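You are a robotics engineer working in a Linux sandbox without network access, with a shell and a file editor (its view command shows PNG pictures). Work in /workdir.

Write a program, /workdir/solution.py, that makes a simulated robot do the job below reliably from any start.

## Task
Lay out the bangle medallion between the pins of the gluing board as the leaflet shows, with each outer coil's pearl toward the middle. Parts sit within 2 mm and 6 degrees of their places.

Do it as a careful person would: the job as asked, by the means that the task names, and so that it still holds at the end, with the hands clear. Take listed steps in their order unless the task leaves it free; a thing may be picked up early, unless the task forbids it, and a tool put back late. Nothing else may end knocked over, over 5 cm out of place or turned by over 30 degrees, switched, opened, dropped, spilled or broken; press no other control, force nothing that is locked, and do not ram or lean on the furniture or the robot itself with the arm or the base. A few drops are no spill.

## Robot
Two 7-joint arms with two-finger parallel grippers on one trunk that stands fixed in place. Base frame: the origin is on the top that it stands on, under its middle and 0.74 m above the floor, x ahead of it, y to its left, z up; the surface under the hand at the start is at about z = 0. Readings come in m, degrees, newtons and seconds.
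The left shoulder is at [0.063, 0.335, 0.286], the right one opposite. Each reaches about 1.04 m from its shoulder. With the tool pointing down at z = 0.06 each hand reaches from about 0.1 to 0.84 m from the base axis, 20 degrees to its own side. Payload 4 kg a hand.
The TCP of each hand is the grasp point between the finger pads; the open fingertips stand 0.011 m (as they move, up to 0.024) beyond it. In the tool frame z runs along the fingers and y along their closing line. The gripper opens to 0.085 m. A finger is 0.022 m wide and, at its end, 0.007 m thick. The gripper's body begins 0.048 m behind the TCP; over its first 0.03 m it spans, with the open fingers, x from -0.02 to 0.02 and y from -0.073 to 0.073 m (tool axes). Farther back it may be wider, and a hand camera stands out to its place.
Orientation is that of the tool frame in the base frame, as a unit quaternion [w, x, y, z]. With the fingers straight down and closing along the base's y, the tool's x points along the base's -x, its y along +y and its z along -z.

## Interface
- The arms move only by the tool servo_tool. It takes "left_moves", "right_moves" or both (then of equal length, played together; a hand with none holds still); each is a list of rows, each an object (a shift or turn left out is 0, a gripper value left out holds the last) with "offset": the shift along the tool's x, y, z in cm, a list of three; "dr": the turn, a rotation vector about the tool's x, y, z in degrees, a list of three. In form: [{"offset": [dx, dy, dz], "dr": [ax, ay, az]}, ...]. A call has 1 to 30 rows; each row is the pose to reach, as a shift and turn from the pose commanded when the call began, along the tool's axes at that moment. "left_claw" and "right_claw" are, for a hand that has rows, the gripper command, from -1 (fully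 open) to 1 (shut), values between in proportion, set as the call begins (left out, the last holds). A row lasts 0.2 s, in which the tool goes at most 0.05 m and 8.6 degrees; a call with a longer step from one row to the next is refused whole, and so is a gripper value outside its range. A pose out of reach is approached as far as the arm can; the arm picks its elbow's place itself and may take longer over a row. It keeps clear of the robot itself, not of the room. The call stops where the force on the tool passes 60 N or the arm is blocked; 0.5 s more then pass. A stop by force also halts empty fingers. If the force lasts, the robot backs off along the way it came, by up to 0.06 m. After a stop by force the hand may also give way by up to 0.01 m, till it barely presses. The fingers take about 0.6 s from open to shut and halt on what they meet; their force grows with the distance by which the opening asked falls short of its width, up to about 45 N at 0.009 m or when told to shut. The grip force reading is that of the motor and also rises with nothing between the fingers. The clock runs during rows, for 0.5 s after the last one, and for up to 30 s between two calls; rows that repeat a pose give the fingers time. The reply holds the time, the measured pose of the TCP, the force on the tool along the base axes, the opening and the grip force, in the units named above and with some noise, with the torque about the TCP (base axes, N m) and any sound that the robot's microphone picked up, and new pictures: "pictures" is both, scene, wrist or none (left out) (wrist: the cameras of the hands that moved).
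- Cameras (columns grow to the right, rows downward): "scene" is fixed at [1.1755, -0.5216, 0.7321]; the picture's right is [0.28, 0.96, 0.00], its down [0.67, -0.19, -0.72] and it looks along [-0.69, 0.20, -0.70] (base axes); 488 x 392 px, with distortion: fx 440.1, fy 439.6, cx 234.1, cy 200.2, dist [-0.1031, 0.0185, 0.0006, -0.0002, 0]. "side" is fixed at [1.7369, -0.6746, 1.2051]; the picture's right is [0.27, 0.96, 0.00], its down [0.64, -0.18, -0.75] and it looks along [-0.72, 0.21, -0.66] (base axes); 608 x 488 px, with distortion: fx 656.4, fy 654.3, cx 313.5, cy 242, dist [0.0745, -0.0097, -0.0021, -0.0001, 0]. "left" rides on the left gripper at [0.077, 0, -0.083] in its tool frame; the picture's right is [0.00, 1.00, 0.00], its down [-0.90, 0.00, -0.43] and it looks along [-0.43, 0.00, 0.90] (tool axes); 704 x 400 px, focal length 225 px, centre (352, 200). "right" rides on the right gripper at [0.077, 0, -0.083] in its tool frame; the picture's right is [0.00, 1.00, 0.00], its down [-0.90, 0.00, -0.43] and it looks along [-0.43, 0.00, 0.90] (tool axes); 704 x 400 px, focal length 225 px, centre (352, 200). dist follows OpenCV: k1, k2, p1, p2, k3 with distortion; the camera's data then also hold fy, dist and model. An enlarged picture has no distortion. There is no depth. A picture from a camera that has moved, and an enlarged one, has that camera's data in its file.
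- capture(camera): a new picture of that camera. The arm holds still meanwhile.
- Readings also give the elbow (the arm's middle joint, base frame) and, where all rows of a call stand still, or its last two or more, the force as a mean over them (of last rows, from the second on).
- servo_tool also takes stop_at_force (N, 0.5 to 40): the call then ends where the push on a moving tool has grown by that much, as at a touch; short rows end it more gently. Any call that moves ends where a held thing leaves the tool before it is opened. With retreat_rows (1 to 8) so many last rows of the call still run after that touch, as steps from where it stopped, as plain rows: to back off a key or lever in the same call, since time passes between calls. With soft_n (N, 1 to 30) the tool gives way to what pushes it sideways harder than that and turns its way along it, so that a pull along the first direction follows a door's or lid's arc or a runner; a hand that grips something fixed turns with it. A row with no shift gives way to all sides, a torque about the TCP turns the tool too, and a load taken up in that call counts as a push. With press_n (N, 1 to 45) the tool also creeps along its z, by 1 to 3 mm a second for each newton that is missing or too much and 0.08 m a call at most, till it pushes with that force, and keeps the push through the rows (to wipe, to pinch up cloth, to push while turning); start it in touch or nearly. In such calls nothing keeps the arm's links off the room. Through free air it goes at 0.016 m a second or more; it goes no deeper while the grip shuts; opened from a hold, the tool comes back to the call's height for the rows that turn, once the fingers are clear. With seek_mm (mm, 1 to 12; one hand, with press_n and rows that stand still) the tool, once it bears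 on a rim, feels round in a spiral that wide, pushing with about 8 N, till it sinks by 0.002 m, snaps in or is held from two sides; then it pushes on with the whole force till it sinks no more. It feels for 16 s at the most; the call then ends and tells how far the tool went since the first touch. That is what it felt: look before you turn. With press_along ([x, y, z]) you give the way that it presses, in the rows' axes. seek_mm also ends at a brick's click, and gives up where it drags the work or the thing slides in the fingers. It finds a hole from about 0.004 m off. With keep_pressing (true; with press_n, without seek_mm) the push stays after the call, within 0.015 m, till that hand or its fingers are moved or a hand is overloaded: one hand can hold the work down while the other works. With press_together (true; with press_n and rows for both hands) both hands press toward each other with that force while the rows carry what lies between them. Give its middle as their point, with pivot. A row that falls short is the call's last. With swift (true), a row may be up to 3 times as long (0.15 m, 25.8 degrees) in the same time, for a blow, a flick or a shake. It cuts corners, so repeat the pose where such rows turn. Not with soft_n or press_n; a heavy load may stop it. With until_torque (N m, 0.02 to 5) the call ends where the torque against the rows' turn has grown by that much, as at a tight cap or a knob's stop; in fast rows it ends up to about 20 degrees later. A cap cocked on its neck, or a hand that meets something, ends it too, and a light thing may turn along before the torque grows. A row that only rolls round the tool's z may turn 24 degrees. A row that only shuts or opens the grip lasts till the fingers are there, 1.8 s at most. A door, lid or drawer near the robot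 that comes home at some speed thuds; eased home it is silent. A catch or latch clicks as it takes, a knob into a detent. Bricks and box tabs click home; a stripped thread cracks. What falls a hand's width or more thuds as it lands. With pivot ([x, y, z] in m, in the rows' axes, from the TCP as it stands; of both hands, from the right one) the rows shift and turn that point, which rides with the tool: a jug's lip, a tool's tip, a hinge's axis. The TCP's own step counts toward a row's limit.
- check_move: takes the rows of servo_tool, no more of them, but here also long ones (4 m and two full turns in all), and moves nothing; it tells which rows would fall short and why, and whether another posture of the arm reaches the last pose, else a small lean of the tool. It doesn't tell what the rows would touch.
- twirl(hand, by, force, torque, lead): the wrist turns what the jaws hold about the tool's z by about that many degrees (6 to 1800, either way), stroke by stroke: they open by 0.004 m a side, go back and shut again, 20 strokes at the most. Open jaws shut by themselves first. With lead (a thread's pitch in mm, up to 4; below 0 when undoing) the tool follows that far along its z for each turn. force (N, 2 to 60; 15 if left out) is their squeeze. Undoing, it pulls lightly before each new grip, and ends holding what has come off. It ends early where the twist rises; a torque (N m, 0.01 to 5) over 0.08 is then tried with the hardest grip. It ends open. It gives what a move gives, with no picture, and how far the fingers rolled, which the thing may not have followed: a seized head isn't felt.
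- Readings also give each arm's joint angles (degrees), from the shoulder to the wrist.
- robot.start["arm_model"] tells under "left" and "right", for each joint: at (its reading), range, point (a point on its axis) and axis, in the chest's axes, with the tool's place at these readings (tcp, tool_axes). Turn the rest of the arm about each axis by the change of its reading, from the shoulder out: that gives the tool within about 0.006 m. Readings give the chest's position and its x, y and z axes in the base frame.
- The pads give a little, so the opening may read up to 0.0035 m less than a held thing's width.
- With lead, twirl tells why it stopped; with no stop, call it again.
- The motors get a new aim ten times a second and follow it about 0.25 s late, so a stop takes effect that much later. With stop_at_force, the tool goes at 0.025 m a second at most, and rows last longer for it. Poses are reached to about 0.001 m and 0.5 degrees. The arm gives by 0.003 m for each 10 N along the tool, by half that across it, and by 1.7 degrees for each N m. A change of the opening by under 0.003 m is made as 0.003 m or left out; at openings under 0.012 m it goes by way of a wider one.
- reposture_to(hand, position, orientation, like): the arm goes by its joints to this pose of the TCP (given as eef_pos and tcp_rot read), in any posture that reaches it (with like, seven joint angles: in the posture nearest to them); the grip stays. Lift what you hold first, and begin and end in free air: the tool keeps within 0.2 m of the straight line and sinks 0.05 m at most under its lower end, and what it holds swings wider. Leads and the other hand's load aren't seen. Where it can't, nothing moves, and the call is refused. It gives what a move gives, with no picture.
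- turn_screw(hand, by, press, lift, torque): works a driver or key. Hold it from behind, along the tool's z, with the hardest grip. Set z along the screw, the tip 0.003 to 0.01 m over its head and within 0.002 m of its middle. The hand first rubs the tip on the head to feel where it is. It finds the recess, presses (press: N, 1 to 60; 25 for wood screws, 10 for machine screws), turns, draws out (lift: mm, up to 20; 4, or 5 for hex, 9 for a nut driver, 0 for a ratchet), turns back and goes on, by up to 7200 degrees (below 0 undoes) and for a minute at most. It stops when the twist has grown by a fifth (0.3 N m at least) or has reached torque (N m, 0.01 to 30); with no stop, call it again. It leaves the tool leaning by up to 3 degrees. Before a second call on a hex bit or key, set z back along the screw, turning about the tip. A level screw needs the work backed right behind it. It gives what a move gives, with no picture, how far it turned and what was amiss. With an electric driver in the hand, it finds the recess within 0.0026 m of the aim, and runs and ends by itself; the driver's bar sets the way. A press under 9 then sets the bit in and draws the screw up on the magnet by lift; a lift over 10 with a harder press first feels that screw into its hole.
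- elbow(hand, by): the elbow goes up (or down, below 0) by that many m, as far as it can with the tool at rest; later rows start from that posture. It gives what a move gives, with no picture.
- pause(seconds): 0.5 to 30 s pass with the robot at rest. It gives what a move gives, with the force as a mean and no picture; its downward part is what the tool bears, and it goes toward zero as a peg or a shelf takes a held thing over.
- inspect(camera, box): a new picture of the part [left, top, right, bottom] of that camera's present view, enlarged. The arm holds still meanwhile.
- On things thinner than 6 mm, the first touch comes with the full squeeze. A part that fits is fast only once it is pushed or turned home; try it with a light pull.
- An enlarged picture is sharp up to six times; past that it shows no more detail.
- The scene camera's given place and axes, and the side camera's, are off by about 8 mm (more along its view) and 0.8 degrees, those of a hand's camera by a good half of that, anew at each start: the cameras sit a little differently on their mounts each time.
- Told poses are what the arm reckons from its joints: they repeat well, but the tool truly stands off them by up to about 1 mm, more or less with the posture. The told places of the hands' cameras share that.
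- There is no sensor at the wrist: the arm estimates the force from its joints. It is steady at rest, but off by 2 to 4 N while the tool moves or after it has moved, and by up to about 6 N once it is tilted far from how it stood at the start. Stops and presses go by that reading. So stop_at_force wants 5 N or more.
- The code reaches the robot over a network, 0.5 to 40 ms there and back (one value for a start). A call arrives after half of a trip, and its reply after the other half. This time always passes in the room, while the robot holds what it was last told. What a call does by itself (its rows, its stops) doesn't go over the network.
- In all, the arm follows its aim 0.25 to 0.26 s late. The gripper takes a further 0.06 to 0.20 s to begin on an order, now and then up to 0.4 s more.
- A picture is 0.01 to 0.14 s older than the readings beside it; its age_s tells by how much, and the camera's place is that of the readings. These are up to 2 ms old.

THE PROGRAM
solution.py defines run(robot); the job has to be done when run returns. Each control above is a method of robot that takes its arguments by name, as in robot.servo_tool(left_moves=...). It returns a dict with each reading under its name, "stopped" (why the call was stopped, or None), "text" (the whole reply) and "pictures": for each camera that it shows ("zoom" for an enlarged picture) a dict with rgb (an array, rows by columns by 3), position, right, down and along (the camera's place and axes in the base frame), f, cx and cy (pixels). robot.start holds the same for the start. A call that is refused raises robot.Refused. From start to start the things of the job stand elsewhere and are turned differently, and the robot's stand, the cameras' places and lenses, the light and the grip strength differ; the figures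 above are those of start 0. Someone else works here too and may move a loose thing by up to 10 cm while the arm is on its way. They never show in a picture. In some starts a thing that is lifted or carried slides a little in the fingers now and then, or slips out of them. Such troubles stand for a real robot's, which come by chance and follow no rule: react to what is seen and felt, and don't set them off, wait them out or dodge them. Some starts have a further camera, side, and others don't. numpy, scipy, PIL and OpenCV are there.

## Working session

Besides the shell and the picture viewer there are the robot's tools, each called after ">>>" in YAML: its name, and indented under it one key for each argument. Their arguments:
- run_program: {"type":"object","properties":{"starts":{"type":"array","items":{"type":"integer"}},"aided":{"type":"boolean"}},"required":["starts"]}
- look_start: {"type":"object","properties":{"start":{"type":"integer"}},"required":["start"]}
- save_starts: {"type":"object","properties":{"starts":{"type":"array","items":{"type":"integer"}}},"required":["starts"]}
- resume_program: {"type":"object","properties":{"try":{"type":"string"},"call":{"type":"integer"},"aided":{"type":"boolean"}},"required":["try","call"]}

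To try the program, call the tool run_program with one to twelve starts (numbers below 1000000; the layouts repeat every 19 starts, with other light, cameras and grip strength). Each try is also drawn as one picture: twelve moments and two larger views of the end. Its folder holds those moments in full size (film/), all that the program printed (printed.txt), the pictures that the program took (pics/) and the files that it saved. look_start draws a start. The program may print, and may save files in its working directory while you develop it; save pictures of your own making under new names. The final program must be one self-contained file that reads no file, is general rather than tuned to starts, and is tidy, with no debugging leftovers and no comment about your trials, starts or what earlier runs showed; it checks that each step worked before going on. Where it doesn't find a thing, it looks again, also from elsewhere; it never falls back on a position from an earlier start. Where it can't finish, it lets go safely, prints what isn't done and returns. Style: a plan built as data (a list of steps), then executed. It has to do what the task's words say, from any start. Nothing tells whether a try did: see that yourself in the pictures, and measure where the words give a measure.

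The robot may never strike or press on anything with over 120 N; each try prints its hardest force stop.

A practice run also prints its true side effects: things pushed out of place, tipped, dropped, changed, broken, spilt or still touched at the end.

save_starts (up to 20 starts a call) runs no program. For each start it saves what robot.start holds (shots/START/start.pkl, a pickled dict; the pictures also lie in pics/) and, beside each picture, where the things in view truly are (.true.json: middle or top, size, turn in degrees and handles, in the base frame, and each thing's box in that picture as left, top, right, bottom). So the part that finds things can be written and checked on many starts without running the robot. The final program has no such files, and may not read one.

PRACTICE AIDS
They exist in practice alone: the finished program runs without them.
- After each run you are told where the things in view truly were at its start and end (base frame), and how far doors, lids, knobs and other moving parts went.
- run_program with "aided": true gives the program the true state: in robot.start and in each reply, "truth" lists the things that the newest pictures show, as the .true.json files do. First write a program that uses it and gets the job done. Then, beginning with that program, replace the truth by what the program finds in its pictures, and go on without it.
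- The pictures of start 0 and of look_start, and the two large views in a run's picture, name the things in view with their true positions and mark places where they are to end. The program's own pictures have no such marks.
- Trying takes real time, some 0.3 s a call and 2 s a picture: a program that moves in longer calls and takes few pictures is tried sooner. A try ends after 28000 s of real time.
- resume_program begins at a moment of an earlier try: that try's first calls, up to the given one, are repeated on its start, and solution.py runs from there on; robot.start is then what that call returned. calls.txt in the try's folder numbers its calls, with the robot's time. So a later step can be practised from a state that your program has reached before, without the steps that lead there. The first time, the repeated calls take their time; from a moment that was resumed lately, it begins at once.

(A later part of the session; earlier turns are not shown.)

```bash
cd /workdir; for r in 067_start0 067_start5; do echo "#### $r"; awk '/== flipping/{p=1} /seated coil . True/{p=0} p' runs/$r/trace.txt | grep -v '^    board\|elbow' | cut -c1-210; done
```

```text
#### 067_start0
== flipping
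  grip p[ 570.6 -545.5   29.3] h95 tw117 lean0 wr556 op 42.5 held [ 0.  0. 29.] cpu 0.5
  view 28 pick c80 t92 p[ 570.3 -545.5   72.4] h95 tw117 lean0 wr562 q [-14  47  16  82 -14  53 -51] F [0.7 0.4 0. ] op 42.9/0
    locate coil at [ 570.6 -545.8    0.7] yaw -104.0 lean 0.0 moved [ 0.  -0.3  0.3] 0.0 share 1.00/124 TRUTH d[0.6 0.2] z1 dyaw 0.0
    lower True err [0.1 0.2 0.1] F [ 0.5  1.  -0.3]
    picked op 30.0/16 [ 0.2  0.2 29.1]
  view 29 check_board c86 t100 p[ 599.5 -418.6   77. ] h112 tw120 lean0 wr556 q [ -3  46  11  83 -10  52 -52] F [-0.6 -0.9  0. ] op 30.0/16
  view 30 check_hold c87 t100 p[ 599.5 -418.5   76.9] h112 tw120 lean0 wr556 q [ -3  46  11  83 -10  52 -52] F [-0.6 -0.9  0. ] op 30.0/16
    locate coil at [ 599.6 -418.6   47.9] yaw -86.4 lean 0.2 moved [0.2 0.3 0. ] 1.0 share 0.88/109 TRUTH d[-0.4  0.4] z-0 dyaw 1.6
    held [ 0.  -0.1 29. ]
    lower True err [-0.2  0.3 -0.3] F [0.9 1.2 2.1]
  view 31 check_hold c90 t102 p[ 599.7 -418.5   47. ] h111 tw120 lean0 wr552 q [ -3  48  11  84 -11  48 -52] F [0.9 1.2 2.1] op 30.0/17
    locate coil at [ 599.8 -418.5   17.8] yaw -87.0 lean 0.1 moved [-0.1 -0.  -0.2] 0.5 share 0.85/106 TRUTH d[-0.2  0.5] z-0 dyaw 1.0
    held [ 0.1  0.  29.2]
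    lower True err [-0.1  0.4 -0.3] F [ 0.9  0.7 -1.2]
    lower True err [ 0.  -0.3  0.7] F [-0.5 -0.3  5.5]
    lower True err [-0.  -0.3  0.3] F [ 0.5 -0.1  0.4]
== coil 1
  view 32 look_down_at c118 t147 p[ 553.2 -359.3   99.1] h130 tw133 lean0 wr510 q [-15  40 -18  93  15  50 -59] F [ 0.9 -0.2  0.2] op 85.0/0
    locate coil at [ 597.4 -411.6   18.9] yaw 135.8 lean 0.0 moved [0.5 0.4 1. ] 20.8 share 1.00/124 TRUTH d[ 1.4 -0.6] z1 dyaw 0.8 tilt 180
    made out [ 597.43 -411.65   18.93   -0.     -0.    135.8    -1.  ] cpu 0.2
  grip p[ 597.4 -411.6   47.9] h125 tw133 lean0 wr549 op 42.5 held [-0. -0. 29.] cpu 0.5
  view 33 pick c120 t150 p[ 597.8 -411.7   71.8] h125 tw133 lean0 wr554 q [-18  47 -16  83  15  52 -57] F [-0.3 -0.1  0.1] op 42.5/0
    locate coil at [ 597.6 -412.    18.9] yaw 136.1 lean 0.0 moved [ 0.2 -0.3  0. ] 0.3 share 0.99/123 TRUTH d[ 1.6 -1. ] z1 dyaw 1.1 tilt 180
    lower True err [-0.2 -0.2 -0.2] F [ 1.4 -0.3 -0.1]
    picked op 29.6/18 [-0.2 -0.4 29.5]
  view 34 check_board c126 t155 p[ 600.2 -419.5   77.5] h127 tw135 lean0 wr558 q [-18  47 -16  82  14  53 -55] F [ 0.  -0.4  0.5] op 29.6/18
  view 35 check_hold c127 t155 p[ 600.3 -419.1   77.1] h127 tw135 lean0 wr558 q [-18  47 -16  82  14  53 -55] F [ 0.  -0.4  0.5] op 29.6/18
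    locate coil at [ 600.1 -419.3   49.9] yaw 135.9 lean 0.1 moved [-0.3 -0.2  1.9] -1.5 share 0.92/114 TRUTH d[ 1.1 -1.3] z1 dyaw -0.1 tilt 179
    held [ 0.   0.3 27.2]
    lower True err [ 0.1 -0.3  0.4] F [ 1.6 -0.6  0.7]
  view 36 check_hold c130 t158 p[ 600.5 -419.2   46.2] h128 tw136 lean0 wr554 q [-18  50 -15  83  15  49 -54] F [ 1.6 -0.6  0.7] op 29.6/19
    locate coil at [ 600.6 -419.2   18.8] yaw 137.0 lean 0.1 moved [ 0.3  0.3 -0.2] -0.7 share 0.95/118 TRUTH d[ 1.6 -1.2] z1 dyaw 1.0 tilt 179
    held [ 0.  -0.2 27.4]
    lower True err [-0.1 -0.  -0.1] F [ 1.   1.5 -0.2]
    lower True err [ 0.   0.  -0.3] F [-0.7  0.9  1.3]
    lower True err [-0.3 -0.3 -0.5] F [ 0.4 -0.6  1.1]
  view 37 look_down_at c154 t197 p[ 552.8 -360.    99.9] h130 tw133 lean0 wr510 q [-16  40 -19  93  16  50 -59] F [0.7 0.8 0.2] op 85.0/0
    locate coil at [ 596.2 -409.9   18.4] yaw -82.9 lean 0.0 moved [-0.8  2.5  0.2] 162.0 share 1.00/124 TRUTH d[0.2 1.1] z0 dyaw 0.1
    made out [ 596.25 -409.93   18.38   -0.     -0.    -82.91    1.  ] cpu 0.1
  grip p[ 595.7 -404.1   48.3] h95 tw102 lean0 wr547 op 42.5 held [ 5.9 -0.  30. ] cpu 1.4
  view 38 pick c156 t201 p[ 596.  -403.6   72. ] h95 tw102 lean0 wr551 q [-13  46  -8  84   8  51 -83] F [-0.4  1.5 -0.4] op 42.5/0
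    locate coil at [ 595.9 -410.4   18.6] yaw -81.7 lean 0.0 moved [-0.3 -0.4  0.2] 1.3 share 0.98/121 TRUTH d[-0.1  0.6] z1 dyaw 1.3
    lower True err [0.6 0.1 0. ] F [-0.1  1.  -0.9]
    picked op 28.9/17 [ 6.   0.6 30. ]
  view 39 check_board c170 t216 p[ 457.6 -490.5   78. ] h-138 tw243 lean0 wr439 q [-38  36 -23 108  21  40  45] F [ 0.   0.5 -1.9] op 28.9/17
  view 40 check_hold c171 t216 p[ 457.6 -490.5   78. ] h-138 tw243 lean0 wr439 q [-38  36 -23 108  21  40  45] F [ 0.   0.5 -1.9] op 28.9/17
    locate coil at [ 462.2 -486.6   48.5] yaw 45.7 lean 0.3 moved [-0.4  0.4  0.5] 0.5 share 0.87/108 TRUTH d[ 0.2 -0.6] z0 dyaw 1.7
    held [ 6.   0.1 29.5]
    lower True err [-0.  -0.2 -0.1] F [-0.4  0.  -0.9]
  view 41 check_hold c177 t220 p[ 457.4 -490.    47.8] h-138 tw243 lean0 wr435 q [-36  40 -21 108  22  36  43] F [-0.4  0.  -0.9] op 28.9/17
    locate coil at [ 462.  -486.1   18.2] yaw 45.4 lean 0.2 moved [ 0.1 -0.1 -0.1] 0.5 share 0.87/108 TRUTH d[ 0.  -0.1] z0 dyaw 2.4
    held [ 6.   0.2 29.6]
  view 42 check_board c180 t223 p[ 457.5 -489.6   72.3] h-138 tw243 lean0 wr439 q [-38  37 -22 108  21  39  44] F [-0.2  0.2 -1. ] op 33.9/0
  view 43 measure c181 t223 p[ 457.5 -489.6   72.2] h-138 tw243 lean0 wr439 q [-38  37 -22 108  21  39  44] F [-0.2  0.2 -1. ] op 33.9/0
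    locate coil at [ 462.3 -485.8   18.3] yaw 44.8 lean 0.0 moved [0.4 0.  0.4] -0.2 share 0.99/123 TRUTH d[0.3 0.2] z0 dyaw 1.8
== flipping
  grip p[ 689.7 -447.3   29.4] h150 tw160 lean0 wr644 op 42.5 held [ 0. -0. 29.] cpu 0.5
  view 60 pick c238 t289 p[ 689.6 -447.    71.8] h150 tw160 lean0 wr650 q [-16  59 -14  56  13  66 -27] F [-1.1  0.2  0. ] op 43.3/0
    locate coil at [ 690.1 -447.5    0.4] yaw 117.5 lean 0.0 moved [ 0.4 -0.1  0. ] 0.2 share 0.98/121 TRUTH d[ 2.1 -1.5] z0 dyaw -1.5
    lower True err [-0.2 -0.1  0.1] F [-0.9 -0.5  0.5]
    picked op 28.9/17 [ 0.1 -0.  29.1]
  view 61 check_board c244 t297 p[ 600.3 -419.2   77.8] h148 tw156 lean0 wr556 q [-18  46 -15  83  14  52 -33] F [ 0.2 -0.9 -1.1] op 28.9/17
  view 62 check_hold c245 t297 p[ 600.3 -419.6   77.3] h148 tw157 lean0 wr556 q [-18  46 -15  83  14  52 -33] F [ 0.2 -0.9 -1.1] op 28.9/17
    locate coil at [ 599.  -419.3   48. ] yaw 111.2 lean 0.3 moved [-1.5  0.1 -0.7] -4.0 share 0.90/112 TRUTH d[ 1.  -1.3] z-0 dyaw 1.2 tilt 1
    held [-1.5  0.4 29.3]
    lower True err [-0.1 -0.2  0.1] F [2.2 0.3 0.7]
  view 63 check_hold c251 t301 p[ 602.  -419.2   48.3] h150 tw159 lean0 wr555 q [-18  49 -15  83  14  50 -31] F [2.2 0.3 0.7] op 28.9/17
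    locate coil at [ 600.6 -418.7   18.7] yaw 111.3 lean 0.4 moved [-0.  -0.1 -0.3] -3.7 share 0.91/113 TRUTH d[ 0.6 -0.7] z-0 dyaw -0.7 tilt 1
    held [-1.4  0.5 29.6]
    lower True err [ 0.4 -0.3 -0.2] F [-0.1  0.9  0.6]
    STOPPED stopped in row 4 (right hand): the held thing left the tool; the commanded pose is now the measured one p[ 605.7 -430.3   52.9] h115 tw137 lean35 wr674 goal p[ 605.5 -428.9   50.1] h115 tw137 lean35
    lower False err [ 0.2 -1.4  2.8] F [1.5 0.3 2.4]
    lower True err [ 0.  -0.2 -0. ] F [2.9 2.6 2.8]
  recovered
== coil 4
  view 64 look_down_at c282 t341 p[ 588.3 -351.6  100.1] h100 tw101 lean0 wr545 q [-12  43 -16  85  14  54 -89] F [ 0.8 -1.  -0.8] op 85.0/0
    locate coil at [ 603.6 -424.3   18.3] yaw 129.2 lean 0.2 moved [ 3.3 -5.9 -0.9] 14.0 share 0.98/122 TRUTH d[ 0.6 -0.3] z0 dyaw -0.8
    made out [ 603.59 -424.29   18.31    0.21    0.11  129.16    1.  ] cpu 0.1
  grip p[ 607.9 -428.5   47.9] h135 tw143 lean5 wr540 op 42.5 held [-8.6  0.  28.9] cpu 2.3
  view 65 pick c284 t345 p[ 608.  -428.4   72.3] h135 tw143 lean5 wr547 q [-21  47 -22  85  25  49 -55] F [ 0.1  0.1 -1.2] op 42.9/0
    locate coil at [ 603.8 -424.7   18.1] yaw 127.2 lean 0.2 moved [ 0.2 -0.5 -0.2] -2.0 share 0.96/119 TRUTH d[ 0.8 -0.7] z0 dyaw -2.8
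    lower True err [-0.1  0.1 -0.6] F [ 0.7  0.  -0.5]
    picked op 28.9/17 [-8.7  0.  28.8]
  view 66 check_board c294 t356 p[ 553.2 -450.6   77.3] h-173 tw201 lean5 wr494 q [-26  41 -17  96  15  41   9] F [ 0.5 -1.4 -0.7] op 28.9/17
  view 67 check_hold c295 t356 p[ 553.1 -450.6   77.4] h-173 tw201 lean5 wr494 q [-26  41 -17  96  15  41   9] F [ 0.5 -1.4 -0.7] op 28.9/17
    locate coil at [ 546.5 -451.4   48. ] yaw -178.0 lean 0.2 moved [-0.5 -0.1  0.2] 2.0 share 0.91/113 TRUTH d[ 1.5 -0.4] z0 dyaw -2.0 tilt 1
    held [-9.1  0.1 28.7]
    lower True err [ 0.1  0.4 -0.1] F [ 2.  -0.6  2. ]
  view 68 check_hold c299 t359 p[ 553.5 -450.    48. ] h-174 tw200 lean5 wr487 q [-25  43 -16  98  15  36   8] F [ 2.  -0.6  2. ] op 28.9/17
    locate coil at [ 547.2 -450.5   18.8] yaw -175.8 lean 0.3 moved [0.2 0.3 0.2] 4.0 share 0.96/119 TRUTH d[2.2 0.5] z-0 dyaw 1.2 tilt 1
    held [-8.9 -0.2 28.5]
    lower True err [ 0.3  0.2 -0.4] F [ 1.2  0.6 -0.2]
  view 69 check_hold c303 t362 p[ 553.5 -450.7   47.5] h-176 tw198 lean5 wr488 q [-24  43 -15  98  15  36   6] F [ 1.2  0.6 -0.2] op 28.9/17
    locate coil at [ 547.3 -451.1   18.3] yaw -177.8 lean 0.2 moved [ 0.1 -0.2 -0. ] 2.0 share 0.94/117 TRUTH d[ 2.3 -0.1] z0 dyaw 1.2
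    held [-8.8 -0.  28.5]
  view 70 check_board c306 t365 p[ 553.1 -450.3   73.4] h-176 tw198 lean5 wr494 q [-25  41 -16  97  14  40   7] F [ 1.6 -0.2 -2. ] op 33.9/0
  view 71 measure c307 t365 p[ 553.1 -450.3   73.4] h-176 tw198 lean5 wr494 q [-25  41 -16  97  14  40   7] F [ 1.6 -0.2 -2. ] op 33.9/0
    locate coil at [ 547.4 -451.5   18.5] yaw -178.2 lean 0.0 moved [ 0.6 -0.3  0.1] 1.7 share 0.98/121 TRUTH d[2.4 0.5] z0 dyaw 0.8
== flipping
  grip p[ 732.1 -522.3   29.6] h-130 tw248 lean5 wr691 op 42.5 held [-0.8  0.  28.9] cpu 0.5
  view 89 pick c372 t432 p[ 732.  -522.4   72.6] h-130 tw247 lean5 wr696 q [-17  66   2  38  -7  74  70] F [0.5 1.3 0.1] op 42.9/0
    locate coil at [ 733.6 -521.2    0.6] yaw -15.5 lean 0.0 moved [ 0.4 -0.2 -0.1] 0.5 share 1.00/124 TRUTH d[-0.4  0.8] z1 dyaw 0.5
    lower True err [ 0.1  0.3 -0.5] F [ 0.3  0.4 -0.3]
    picked op 29.3/17 [-0.8  0.1 29.1]
  view 90 check_board c378 t440 p[ 598.9 -420.1   77.1] h-127 tw245 lean5 wr544 q [-12  44   1  86  -7  48  71] F [ 1.7 -1.7  0.4] op 29.3/17
  view 91 check_hold c379 t440 p[ 598.9 -420.2   76.8] h-127 tw245 lean5 wr544 q [-12  44   1  86  -7  48  71] F [ 1.7 -1.7  0.4] op 29.3/17
    locate coil at [ 599.5 -418.    47.7] yaw -12.2 lean 0.4 moved [-0.6  0.6 -0.3] -0.0 share 0.92/114 TRUTH d[-0.5  1. ] z-0 dyaw 0.8
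    held [-0.6 -0.8 29.2]
    lower True err [ 0.2  0.3 -0.1] F [ 0.   0.2 -0.7]
  view 92 check_hold c386 t445 p[ 599.9 -420.    47.5] h-127 tw245 lean5 wr541 q [-12  47   0  87  -7  45  70] F [ 0.   0.2 -0.7] op 29.3/17
    locate coil at [ 600.7 -418.2   18.3] yaw -12.8 lean 0.2 moved [ 0.4 -0.3 -0.1] -0.3 share 0.93/115 TRUTH d[0.7 0.8] z0 dyaw 0.2
    held [-0.7 -0.3 29.3]
    lower True err [ 0.2  0.1 -0.2] F [ 0.4  0.1 -0.9]
    lower True err [0.  0.2 0.5] F [1.6 0.3 0.9]
    lower True err [ 0.3  0.  -0.4] F [0.5 0.6 0.5]
== coil 7
    STOPPED None p[ 601.1 -421.5  290.7] h115 tw137 lean35 wr714 goal p[ 601.9 -421.8  330. ] h115 tw137 lean35 wr731 q [ -30.   61.  -42.   27. -175. -118.  118.] F [0.6 0.5 0. ]
    STOPPED None p[ 600.  -421.3  292. ] h115 tw137 lean35 wr713 goal p[ 601.1 -421.5  330. ] h115 tw137 lean35 wr730 q [ -30.   60.  -42.   27. -175. -118.  118.] F [ 2.  -0.1  0.8]
    STOPPED None p[ 600.  -421.5  293.6] h115 tw137 lean35 wr714 goal p[ 600.  -421.3  330. ] h115 tw137 lean35 wr728 q [ -30.   61.  -42.   27. -175. -118.  118.] F [1.2 0.4 0.3]
    STOPPED None p[ 599.1 -421.1  295.7] h115 tw137 lean35 wr714 goal p[ 600.  -421.5  330. ] h115 tw137 lean35 wr728 q [ -30.   60.  -42.   27. -175. -118.  118.] F [ 1.5 -1.1  0.2]
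    STOPPED None p[ 598.7 -421.2  296.4] h115 tw137 lean35 wr712 goal p[ 599.1 -421.1  330. ] h115 tw137 lean35 wr727 q [ -31.   60.  -42.   28. -175. -117.  118.] F [0.1 1.3 0.8]
    STOPPED None p[ 598.8 -421.3  297.9] h115 tw137 lean35 wr713 goal p[ 598.7 -421.2  330. ] h115 tw137 lean35 wr726 q [ -31.   60.  -42.   27. -175. -118.  118.] F [ 1.4  0.4 -0.7]
    STOPPED None p[ 597.9 -421.   299.4] h115 tw137 lean35 wr713 goal p[ 598.8 -421.3  330. ] h115 tw137 lean35 wr726 q [ -31.   60.  -42.   28. -175. -118.  118.] F [1.2 0.4 0.2]
    STOPPED None p[ 598.  -421.4  300.8] h115 tw137 lean35 wr713 goal p[ 597.9 -421.   330. ] h115 tw137 lean35 wr725 q [ -31.   60.  -42.   27. -175. -118.  118.] F [ 1.2 -0.3  0.4]
    STOPPED None p[ 597.6 -421.6  302.4] h115 tw137 lean35 wr713 goal p[ 598.  -421.4  330. ] h115 tw137 lean35 wr725 q [ -31.   59.  -42.   27. -175. -118.  117.] F [1.4 0.7 1.7]
    STOPPED None p[ 597.3 -420.9  304.8] h115 tw137 lean35 wr713 goal p[ 597.6 -421.6  330. ] h115 tw137 lean35 wr724 q [ -31.   59.  -43.   27. -175. -118.  117.] F [-0.4 -0.4  1. ]
  view 93 look_down_at c435 t555 p[ 553.7 -359.4   99.6] h130 tw133 lean0 wr511 q [ 15  40  30  94 -24  52 -26] F [1.6 0.5 0. ] op 85.0/0
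    locate coil at [ 595.5 -410.    18.6] yaw 61.3 lean 0.0 moved [-1.5  1.5  0.4] -53.8 share 1.00/124 TRUTH d[ 0.5 -1. ] z1 dyaw 0.3 tilt 180
    made out [ 595.47 -409.96   18.59   -0.      0.     61.29   -1.  ] cpu 0.2
  grip p[ 595.5 -410.    47.5] h130 tw138 lean0 wr547 op 42.5 held [ 0.  0. 29.] cpu 0.4
  view 94 pick c437 t558 p[ 595.8 -410.    72.5] h130 tw138 lean0 wr550 q [  7  47  28  85 -26  54 -21] F [ 1.   1.6 -0.2] op 42.5/0
    locate coil at [ 595.8 -410.1   18.9] yaw 61.8 lean 0.0 moved [ 0.3 -0.1  0.3] 0.5 share 1.00/124 TRUTH d[ 0.8 -1.1] z1 dyaw 0.8 tilt 180
    lower True err [0.1 0.3 0.1] F [1.2 1.3 1.5]
    picked op 28.9/17 [ 0.1  0.4 29. ]
  view 95 check_board c443 t564 p[ 599.9 -418.2   77.4] h130 tw139 lean0 wr557 q [  7  47  28  84 -25  55 -21] F [ 0.8  2.  -0.8] op 28.9/18
  view 96 check_hold c444 t564 p[ 599.9 -418.1   77.3] h130 tw139 lean0 wr556 q [  7  47  28  84 -25  55 -21] F [ 0.8  2.  -0.8] op 28.9/18
    locate coil at [ 599.4 -418.8   48.7] yaw 61.4 lean 0.0 moved [-0.4 -0.1  0.3] -1.0 share 1.00/124 TRUTH d[ 0.4 -0.8] z1 dyaw 1.4 tilt 180
    held [ 0.1  0.8 28.6]
    lower True err [ 0.  -0.  -0.1] F [-0.5  0.1  1.9]
  view 97 check_hold c449 t567 p[ 600.9 -417.9   47. ] h131 tw140 lean0 wr553 q [  6  50  27  84 -26  51 -20] F [-0.5  0.1  1.9] op 28.9/17
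    locate coil at [ 600.4 -418.6   18.5] yaw 62.2 lean 0.0 moved [0.  0.  0.1] -0.8 share 1.00/124 TRUTH d[ 0.4 -0.6] z0 dyaw 1.2 tilt 180
    held [ 0.1  0.8 28.5]
    lower True err [0.2 0.2 0.3] F [ 2.8  0.  -0.6]
    lower True err [-0.2  0.2 -0.3] F [2.3 0.7 2.7]
    lower True err [ 0.3 -0.  -0.3] F [0.3 0.5 2.5]
  view 98 look_down_at c477 t613 p[ 552.9 -359.7   99.8] h130 tw133 lean0 wr511 q [-10  39 -10  93   8  49 -53] F [ 1.6 -0.5  0.1] op 85.0/0
    locate coil at [ 596.4 -410.4   18.5] yaw -11.7 lean 0.0 moved [-0.8  1.5  0.4] -126.7 share 1.00/124 TRUTH d[-0.6 -0.4] z0 dyaw 0.3
    made out [ 596.38 -410.43   18.46   -0.     -0.    -11.69    1.  ] cpu 0.1
  grip p[ 590.6 -409.9   47.4] h175 tw183 lean0 wr542 op 42.5 held [ 5.9  0.  29. ] cpu 1.1
  view 99 pick c479 t616 p[ 590.4 -410.    72.1] h175 tw183 lean0 wr548 q [-20  47 -21  84  19  52 -11] F [ 1.   1.  -0.8] op 42.5/0
    locate coil at [ 596.8 -410.2   18.7] yaw -10.4 lean 0.0 moved [0.4 0.3 0.2] 1.2 share 0.99/123 TRUTH d[-0.2 -0.2] z1 dyaw 1.6
< truncated lines 154-291 >
... 0.5 -1. ] z1 dyaw 0.2 tilt 180
    made out [621.54 383.98  18.87   0.     0.   119.2   -1.  ] cpu 0.2
  grip p[621.5 384.   47.8] h-125 tw230 lean0 wr567 op 42.5 held [-0.  0. 29.] cpu 0.5
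  view 73 pick c300 t369 p[621.5 384.5  71.8] h-125 tw230 lean0 wr571 q [-18  50 -23  78  22  56 -65] F [ 0.1 -2.  -0.1] op 42.8/0
    locate coil at [621.9 384.1  18.8] yaw 119.7 lean 0.0 moved [ 0.3  0.1 -0.1] 0.5 share 1.00/124 TRUTH d[ 0.9 -0.9] z1 dyaw 0.7 tilt 180
    lower True err [-0.1  0.3  0. ] F [ 0.6 -1.1  0.4]
    picked op 29.7/17 [-0.1  0.3 28.7]
  view 74 check_board c308 t377 p[624.6 393.3  76.1] h-127 tw227 lean0 wr575 q [-19  51 -24  77  22  57 -62] F [ 0.3 -1.7  0.6] op 29.7/16
  view 75 check_hold c309 t377 p[624.5 393.4  76.1] h-127 tw227 lean0 wr575 q [-19  51 -24  77  22  57 -62] F [ 0.3 -1.7  0.6] op 29.7/16
    locate coil at [625.1 392.6  48. ] yaw 148.8 lean 0.0 moved [ 0.4 -0.5  0.6] 31.3 share 0.86/107 TRUTH d[ 0.1 -1.4] z-0 dyaw 29.8 tilt 177
    held [-0.3  1.  28.1]
    lower True err [-0.1 -0.1 -0.5] F [-0.5 -0.7  1.2]
  view 76 check_hold c312 t379 p[624.6 393.8  46.3] h-128 tw226 lean0 wr570 q [-19  53 -23  78  23  54 -62] F [-0.5 -0.7  1.2] op 29.7/17
    locate coil at [625.2 393.1  18.3] yaw 147.9 lean 0.1 moved [-0.   0.1  0.1] 0.0 share 0.86/107 TRUTH d[ 0.2 -0.9] z0 dyaw 29.9 tilt 177
    held [-0.2  0.9 28. ]
    lower True err [ 0.2 -0.3 -0.1] F [ 2.1 -1.3  0.8]
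    STOPPED stopped in row 3 (left hand): the held thing left the tool; the commanded pose is now the measured one p[618.6 376.   43.3] h-115 tw268 lean55 wr493 goal p[618.3 378.3  42.3] h-115 tw268 lean55 wr49
  recovered
  view 77 look_down_at c325 t398 p[521.9 357.  100.5] h-90 tw267 lean0 wr476 q [-11  35 -11 100   9  45 -95] F [-0.6  0.9 -0.1] op 85.1/0
    refit [521.55 425.88  18.05] -44.72 share 0.84/321
  view 78 look_down_at c327 t399 p[613.1 326.   99.5] h-100 tw261 lean0 wr566 q [ -7  46 -14  80  12  57 -89] F [ 0.1  1.1 -1.2] op 85.1/0
    locate coil at [629.7 399.8  19.3] yaw 112.2 lean 0.0 moved [4.4 6.7 1. ] -133.0 share 1.00/124 TRUTH d[-0.3 -1.2] z1 dyaw 0.2 tilt 180
    made out [629.67 399.85  19.28   0.     0.   112.21  -1.  ] cpu 0.1
  grip p[629.7 399.8  48.2] h-90 tw263 lean0 wr576 op 42.5 held [-0. -0. 29.] cpu 0.6
  view 79 pick c329 t401 p[629.4 400.1  72.5] h-90 tw263 lean0 wr580 q [-13  50 -11  76  10  56 -90] F [-0.6 -1.5 -1.3] op 42.3/0
    locate coil at [630.2 400.3  18.9] yaw 112.5 lean 0.0 moved [ 0.6  0.5 -0.4] 0.3 share 1.00/124 TRUTH d[ 0.2 -0.7] z1 dyaw 0.5 tilt 180
    lower True err [-0.2 -0.2 -0.3] F [-0.7 -0.2 -0.2]
    picked op 29.9/19 [-0.3  0.1 29. ]
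  view 80 check_board c335 t407 p[624.9 394.4  77.3] h-92 tw262 lean0 wr576 q [-13  49 -11  77  10  55 -89] F [1.2 2.  0. ] op 29.9/18
  view 81 check_hold c336 t407 p[624.9 394.5  77.4] h-92 tw262 lean0 wr576 q [-13  49 -11  77  10  55 -89] F [1.2 2.  0. ] op 29.9/18
    locate coil at [625.1 392.9  49.5] yaw 111.3 lean 2.6 moved [ 0.1 -1.2  1.3] 1.0 share 1.00/124 TRUTH d[ 0.1 -1.1] z1 dyaw 0.3 tilt 178
    held [-1.6  0.3 27.9]
    lower True err [-0.1  0.1 -0.1] F [ 0.4 -1.1 -0.7]
  view 82 check_hold c345 t414 p[623.7 394.2  46.5] h-92 tw262 lean3 wr557 q [-12  50 -11  82  13  47 -91] F [ 0.4 -1.1 -0.7] op 29.9/18
    locate coil at [624.8 393.3  18.7] yaw 110.4 lean 0.1 moved [-0.2  0.1  0.1] -0.0 share 1.00/124 TRUTH d[ 0.8 -0.7] z1 dyaw 0.4 tilt 179
    held [-1.5  0.1 27.8]
    lower True err [-0.2 -0.2 -0.1] F [ 1.7 -1.2  0.3]
    lower True err [0.1 0.  0.9] F [ 0.  -2.1  6.1]
    lower True err [-0.4 -0.  -0.5] F [-1.9  0.1  0.7]
  view 83 look_down_at c374 t456 p[577.7 334.1  99.6] h-130 tw230 lean0 wr530 q [-17  44 -28  88  24  54 -68] F [ 1.3 -0.1 -0.3] op 85.1/0
    locate coil at [622.  385.7  18.5] yaw -169.3 lean 0.0 moved [-0.  -0.6  0.2] -54.5 share 1.00/124 TRUTH d[ 1.  -0.3] z0 dyaw -2.3
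    made out [ 621.97  385.66   18.48   -0.     -0.   -169.27    1.  ] cpu 0.1
  grip p[625.8 387.1  47.9] h-160 tw195 lean5 wr545 op 42.5 held [-6.6  0.  28.9] cpu 0.9
  view 84 pick c377 t461 p[625.8 386.8  73.2] h-160 tw196 lean5 wr549 q [ -8  46  -4  84   6  46 -19] F [ 0.3 -0.2  0.3] op 42.8/0
    locate coil at [622.2 385.3  18.4] yaw -170.3 lean 0.0 moved [ 0.2 -0.4 -0.1] -1.0 share 0.95/118 TRUTH d[ 1.2 -0.7] z0 dyaw -3.3
    lower True err [-0.3 -0.1  0.1] F [ 1.1  0.6 -0.2]
    picked op 29.2/17 [-6.1 -0.6 29.3]
  view 85 check_board c384 t469 p[521.6 478.   77.6] h-80 tw266 lean5 wr490 q [ -2  40  20  98 -11  44 -74] F [ 1.3 -1.2 -0.5] op 29.2/18
  view 86 check_hold c385 t469 p[521.6 478.   77.6] h-80 tw266 lean5 wr490 q [ -2  40  20  98 -11  44 -74] F [ 1.3 -1.2 -0.5] op 29.2/18
    locate coil at [522.3 472.9  47.8] yaw -88.7 lean 2.6 moved [ 0.8 -1.6 -0.1] 1.3 share 0.96/119 TRUTH d[ 0.3 -0.1] z-0 dyaw -2.7 tilt 2
    held [-7.8 -0.1 29.2]
    lower True err [-0.2 -0.1  0.2] F [2.1 0.  0.6]
  view 87 check_hold c388 t471 p[520.3 479.2  48.7] h-81 tw266 lean7 wr473 q [ -1  42  20 101 -12  36 -74] F [2.1 0.  0.6] op 29.2/17
    locate coil at [521.8 475.1  19.1] yaw -84.9 lean 0.2 moved [0.  0.1 0.3] 4.7 share 0.97/120 TRUTH d[-0.2  0.1] z0 dyaw 1.1 tilt 1
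    held [-7.7 -0.1 28.9]
    lower True err [-0.   0.4 -0.2] F [ 1.6  0.  -0.7]
  view 88 check_hold c397 t478 p[520.8 479.7  48.1] h-85 tw261 lean7 wr470 q [ -2  42  19 102 -11  35 -70] F [ 1.6  0.  -0.7] op 29.2/18
    locate coil at [521.9 475.7  18.4] yaw -89.7 lean 0.1 moved [-0.1  0.1 -0.1] -0.0 share 0.95/118 TRUTH d[-0.1  0.7] z-1 dyaw 1.3 tilt 2
    held [-7.6 -0.2 29. ]
  view 89 check_board c406 t485 p[520.8 478.8  74.5] h-85 tw261 lean7 wr474 q [ -1  39  20 101 -10  39 -71] F [ 0.3  0.  -1.7] op 33.6/0
  view 90 measure c407 t485 p[520.8 478.8  74.5] h-85 tw261 lean7 wr474 q [ -1  39  20 101 -10  39 -71] F [ 0.3  0.  -1.7] op 33.6/0
    locate coil at [522.4 476.4  18.5] yaw -90.0 lean 0.0 moved [0.3 1.2 0.3] -0.3 share 0.99/123 TRUTH d[0.4 0.4] z1 dyaw -0.0
  seated coil 4 False [-1.4  0.5  0.4] lean 0.0 yaw -0.3
  view 91 look_down_at c409 t487 p[522.8 408.5 100.3] h-90 tw261 lean0 wr485 q [  1  36  16  99 -12  47 -70] F [0.1 0.5 0.1] op 84.9/0
    locate coil at [522.1 476.5  18.4] yaw -89.8 lean 0.0 moved [-0.3  0.1 -0.1] 0.2 share 1.00/124 TRUTH d[0.1 0.5] z0 dyaw 0.2
    made out [522.07 476.45  18.43  -0.    -0.   -89.76   1.  ] cpu 0.1
  view 92 check_board c410 t487 p[522.8 408.5 100.2] h-90 tw261 lean0 wr485 q [  1  36  16  99 -12  47 -70] F [0.1 0.5 0.1] op 84.9/0
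  view 93 measure c411 t487 p[522.8 408.5 100.2] h-90 tw261 lean0 wr485 q [  1  36  16  99 -12  47 -70] F [0.1 0.5 0.1] op 84.9/0
    locate coil at [522.1 476.4  18.3] yaw -90.0 lean 0.0 moved [ 0.1 -0.1 -0.1] -0.3 share 1.00/124 TRUTH d[0.1 0.4] z0 dyaw -0.0
  seated coil 4 False [-1.   0.6  0.3] lean 0.0 yaw -0.3
  grip p[521.4 480.5  48.3] h-80 tw269 lean10 wr483 op 42.5 held [-9.4  0.  28.8] cpu 1.0
  view 94 pick c413 t490 p[522.3 480.4  73.7] h-80 tw269 lean10 wr489 q [  4  41  24  98  -9  43 -78] F [ 1.3 -0.9  0.6] op 42.3/0
    locate coil at [522.7 476.9  18.5] yaw -90.3 lean 0.0 moved [0.5 0.5 0.2] -0.3 share 0.98/122 TRUTH d[0.7 0.9] z0 dyaw -0.3
    lower True err [ 0.3 -0.  -0.4] F [0.9 0.4 0.6]
    picked op 29.2/18 [-9.4 -0.1 28.2]
  view 95 check_board c420 t496 p[520.2 479.   77.7] h-79 tw270 lean10 wr487 q [  5  41  25  99  -9  43 -79] F [0.1 0.1 1.6] op 29.2/17
  view 96 check_hold c421 t496 p[520.2 479.   77.7] h-79 tw270 lean10 wr487 q [  5  41  25  99  -9  43 -79] F [0.1 0.1 1.6] op 29.2/17
    locate coil at [521.3 473.8  48.9] yaw -87.1 lean 0.0 moved [ 0.5 -1.1  0.7] 2.5 share 0.90/111 TRUTH d[0.3 0.8] z1 dyaw -0.1 tilt 2
    held [-10.4   0.2  27.4]
    lower True err [ 0.1 -0.2 -0.3] F [ 0.  -0.7 -0.3]
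  view 97 check_hold c425 t499 p[521.3 479.9  47.6] h-81 tw268 lean10 wr482 q [  4  44  24  99  -9  39 -78] F [ 0.  -0.7 -0.3] op 29.2/18
    locate coil at [521.7 474.2  18.3] yaw -86.9 lean 3.1 moved [-0.5 -0.5 -0.5] 3.1 share 0.98/121 TRUTH d[-0.3  0.2] z0 dyaw 1.1 tilt 2
    held [-10.9  -0.4  27.8]
    lower True err [-0.6  0.6  0. ] F [-0.8 -0.3  1.1]
  view 98 check_hold c438 t508 p[519.9 480.2  48.2] h-83 tw267 lean12 wr464 q [  5  42  25 103  -9  33 -78] F [-0.8 -0.3  1.1] op 29.2/17
    locate coil at [521.7 474.9  18.9] yaw -88.6 lean 2.7 moved [ 0.2 -0.5  0.1] 1.5 share 0.98/122 TRUTH d[ 0.7 -0.1] z-0 dyaw 1.4 tilt 2
    held [-11.4  -0.3  27.6]
    lower True err [-0.2  0.3  0. ] F [ 1.1  0.2 -0.8]
  view 99 check_hold c445 t514 p[520.8 479.2  48.3] h-83 tw269 lean15 wr467 q [  9  44  27 103  -7  34 -80] F [ 1.1  0.2 -0.8] op 29.2/17
    locate coil at [522.1 475.3  18.7] yaw -89.2 lean 0.2 moved [ 0.   0.1 -0.1] 0.5 share 0.96/119 TRUTH d[0.1 0.3] z-0 dyaw 0.8 tilt 1
    held [-11.4  -0.2  27.7]
  view 100 check_board c448 t517 p[520.7 478.9  75. ] h-83 tw268 lean15 wr470 q [  9  40  27 102  -5  37 -81] F [ 0.9  1.2 -1.5] op 33.1/0
  view 101 measure c449 t517 p[520.7 478.9  75. ] h-83 tw268 lean15 wr470 q [  9  40  27 102  -5  37 -81] F [ 0.9  1.2 -1.5] op 33.1/0
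    locate coil at [522.2 475.7  18.6] yaw -90.0 lean 0.0 moved [0.1 0.8 0.3] -0.3 share 0.98/122 TRUTH d[0.2 0.7] z1 dyaw -0.0
== flipping
  grip p[742.9 446.4  29.4] h-180 tw171 lean0 wr692 op 42.5 held [ 1.9 -0.  29. ] cpu 0.5
  view 118 pick c525 t595 p[742.9 446.8  72.4] h-180 tw171 lean0 wr696 q [-9 66  2 37 -2 77 11] F [ 0.2 -1.2  1.9] op 43.2/0
    locate coil at [745.2 446.    0.9] yaw 145.5 lean 0.0 moved [ 0.4 -0.5  0.5] 1.5 share 0.98/122 TRUTH d[ 1.2 -1. ] z1 dyaw -0.5
    lower True err [ 0.2  0.1 -0.4] F [ 0.2 -0.3  1. ]
    picked op 28.8/17 [ 1.7  0.3 28.9]
  view 119 check_board c533 t604 p[623.3 393.8  77.1] h176 tw170 lean0 wr572 q [-6 48  1 78  0 54 12] F [ 1.   0.  -1.4] op 28.8/18
  view 120 check_hold c534 t604 p[623.4 393.9  77.1] h176 tw170 lean0 wr572 q [-6 48  1 78  0 54 12] F [ 1.   0.  -1.4] op 28.8/18
    locate coil at [625.  393.3  49.1] yaw 141.4 lean 0.1 moved [-0.1 -0.1  1. ] 1.2 share 0.92/114 TRUTH d[ 1.  -0.7] z0 dyaw 0.4
    held [ 1.5  0.5 28. ]
    lower True err [ 0.1  0.6 -0.1] F [ 1.7 -0.7  1. ]
  view 121 check_hold c545 t612 p[623.6 394.2  46.7] h175 tw169 lean0 wr568 q [-6 50  0 79  0 50 12] F [ 1.7 -0.7  1. ] op 28.8/18
    locate coil at [625.2 393.4  18.6] yaw 140.0 lean 0.1 moved [ 0.  -0.2 -0.1] -0.3 share 0.91/113 TRUTH d[ 1.2 -0.6] z1 dyaw -0.0
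    held [ 1.6  0.7 28.1]
    lower True err [-0.4 -0.2 -0.6] F [ 1.2 -0.3 -0.8]
    lower True err [ 0.2  0.  -0.5] F [ 0.6 -0.9  0.9]
    lower True err [ 0.1 -0.2  0.2] F [0.4 0.3 0.1]
== coil 7
  view 122 look_down_at c574 t659 p[578.1 334.3 100.5] h-130 tw230 lean0 wr531 q [-17  44 -28  88  23  54 -68] F [-0.7  0.7  0.5] op 84.9/0
    locate coil at [621.  383.9  19.2] yaw 118.8 lean 0.0 moved [-0.9 -2.4  0.7] -126.5 share 1.00/124 TRUTH d[ 0.  -1.1] z1 dyaw -0.2 tilt 180
    made out [621.03 383.87  19.22  -0.     0.   118.81  -1.  ] cpu 0.2
  grip p[621.  383.9  48.2] h-125 tw230 lean0 wr566 op 42.5 held [-0.  0. 29.] cpu 0.5
  view 123 pick c576 t661 p[621.2 383.6  72.1] h-125 tw230 lean0 wr570 q [-19  51 -26  78  24  57 -66] F [ 1.   0.7 -0.6] op 42.8/0
    locate coil at [621.6 384.1  18.9] yaw 119.6 lean 0.0 moved [ 0.6  0.2 -0.4] 0.8 share 1.00/124 TRUTH d[ 0.6 -0.9] z1 dyaw 0.6 tilt 180
    lower True err [ 0.1 -0.1 -0.4] F [ 2.2 -2.3  0. ]
    picked op 29.7/17 [ 0.   0.2 28.6]
  view 124 check_board c582 t667 p[624.3 392.6  77.1] h-126 tw228 lean0 wr575 q [-20  51 -26  77  24  58 -64] F [ 1.  -0.7 -1.6] op 29.7/17
  view 125 check_hold c583 t667 p[624.3 392.5  77.1] h-126 tw228 lean0 wr575 q [-20  51 -26  77  24  58 -64] F [ 1.  -0.7 -1.6] op 29.7/17
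    locate coil at [624.5 391.2  48.7] yaw 148.3 lean 0.2 moved [ 0.  -1.3  0.2] 30.5 share 0.86/107 TRUTH d[ 0.5 -0.8] z1 dyaw 29.3 tilt 178
    held [-0.9  0.9 28.4]
    lower True err [ 0.  -0.3 -0.3] F [1.  0.7 0. ]
  view 126 check_hold c590 t672 p[625.5 394.1  47.4] h-127 tw227 lean0 wr571 q [-19  53 -24  78  24  54 -64] F [1.  0.7 0. ] op 29.7/17
    locate coil at [625.6 392.9  19.1] yaw 148.6 lean 0.1 moved [-0.1  0.   0.1] 0.8 share 0.86/107 TRUTH d[ 0.6 -1.1] z0 dyaw 29.6 tilt 178
    held [-0.9  0.8 28.3]
    lower True err [0.1 0.4 0.6] F [ 1.7  0.3 -0.8]
    lower True err [-0.2  0.4 -0.1] F [2.2 0.5 1.3]
    lower True err [-0.1 -0.  -0.4] F [-0.1  0.3  1.7]
  view 127 look_down_at c615 t710 p[578.1 334.7 100.5] h-130 tw230 lean0 wr530 q [-16  43 -25  88  21  53 -66] F [1.  1.2 0.1] op 85.1/0
    locate coil at [621.6 384.5  18.5] yaw -172.4 lean 0.0 moved [-0.9 -2.  -0.4] -57.5 share 1.00/124 TRUTH d[0.6 0.5] z0 dyaw -2.4
    made out [ 621.61  384.48   18.46   -0.     -0.   -172.38    1.  ] cpu 0.1
  grip p[629.1 386.5  47.4] h-165 tw190 lean0 wr574 op 42.5 held [-7.8 -0.  29. ] cpu 2.1
  view 128 pick c618 t716 p[629.1 386.2  72.4] h-165 tw190 lean0 wr579 q [ -7  49  -2  76   1  55 -10] F [0.9 0.  1.6] op 42.8/0
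    locate coil at [622.4 383.7  18.5] yaw -173.1 lean 0.0 moved [ 0.8 -0.8 -0. ] -0.8 share 0.94/116 TRUTH d[ 1.4 -0.3] z0 dyaw -3.1
    lower True err [ 0.2 -0.3 -0.1] F [0.8 0.4 1.1]
    picked op 28.8/16 [-7.9 -0.4 28.8]
  view 129 check_board c626 t728 p[482.1 384.   76.7] h53 tw46 lean0 wr435 q [-16  35 -13 108  12  38 123] F [ 1.3 -1.4  0.3] op 28.8/17
  view 130 check_hold c627 t728 p[482.1 384.   76.7] h53 tw46 lean0 wr435 q [-16  35 -13 108  12  38 123] F [ 1.3 -1.4  0.3] op 28.8/17
    locate coil at [486.6 390.7  48.7] yaw 48.9 lean 0.1 moved [-0.5  0.5  0.8] 3.8 share 0.90/112 TRUTH d[-1.4 -0.3] z1 dyaw -0.1
    held [-8.   0.3 28. ]
    lower True err [-0.1  0.3  0.2] F [ 1.5 -0.7  0.4]
  view 131 check_hold c632 t732 p[481.9 384.9  46.9] h51 tw45 lean0 wr430 q [-16  38 -13 109  14  34 123] F [ 1.5 -0.7  0.4] op 28.8/17
    locate coil at [487.3 392.   18.5] yaw 48.5 lean 3.0 moved [ 0.7  0.6 -0.4] 3.2 share 0.94/116 TRUTH d[-0.7  0. ] z0 dyaw 1.5 tilt 2
    held [-8.9  0.1 28.4]
    lower True err [ 0.  -0.2 -0.3] F [ 0.5 -0.8  1.6]
  view 132 check_hold c641 t739 p[482.1 385.2  47.3] h50 tw41 lean3 wr442 q [-20  40 -16 107  13  38 127] F [ 0.5 -0.8  1.6] op 28.8/18
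    locate coil at [486.5 391.2  18.5] yaw 47.3 lean 1.9 moved [-0.2  0.3  0.1] 2.0 share 0.94/116 TRUTH d[-0.5  0.2] z-1 dyaw 1.3 tilt 1
    held [-9.   0.5 28.4]
    lower True err [-0.1  0.3  0.3] F [1.4 0.2 3.3]
  view 133 check_hold c645 t742 p[482.6 386.3  48.1] h49 tw39 lean5 wr449 q [-22  41 -17 105  12  40 130] F [1.4 0.2 3.3] op 28.8/18
    locate coil at [486.7 391.4  19.1] yaw 46.3 lean 0.3 moved [0.  0.1 0. ] 1.0 share 0.94/116 TRUTH d[-0.3 -0.6] z0 dyaw 1.3 tilt 1
    held [-9.1  0.5 28.3]
  view 134 check_board c648 t745 p[482.5 386.   73. ] h49 tw39 lean5 wr453 q [-22  38 -18 104  11  43 131] F [1.1 1.3 1.8] op 34.0/0
  view 135 measure c649 t745 p[482.5 386.   73. ] h49 tw39 lean5 wr453 q [-22  38 -18 104  11  43 131] F [1.1 1.3 1.8] op 34.0/0
    locate coil at [486.9 391.1  19. ] yaw 46.0 lean 2.0 moved [0.1 0.  0.7] 0.7 share 0.99/123 TRUTH d[-1.1  0.1] z1 dyaw 0.0 tilt 2
```

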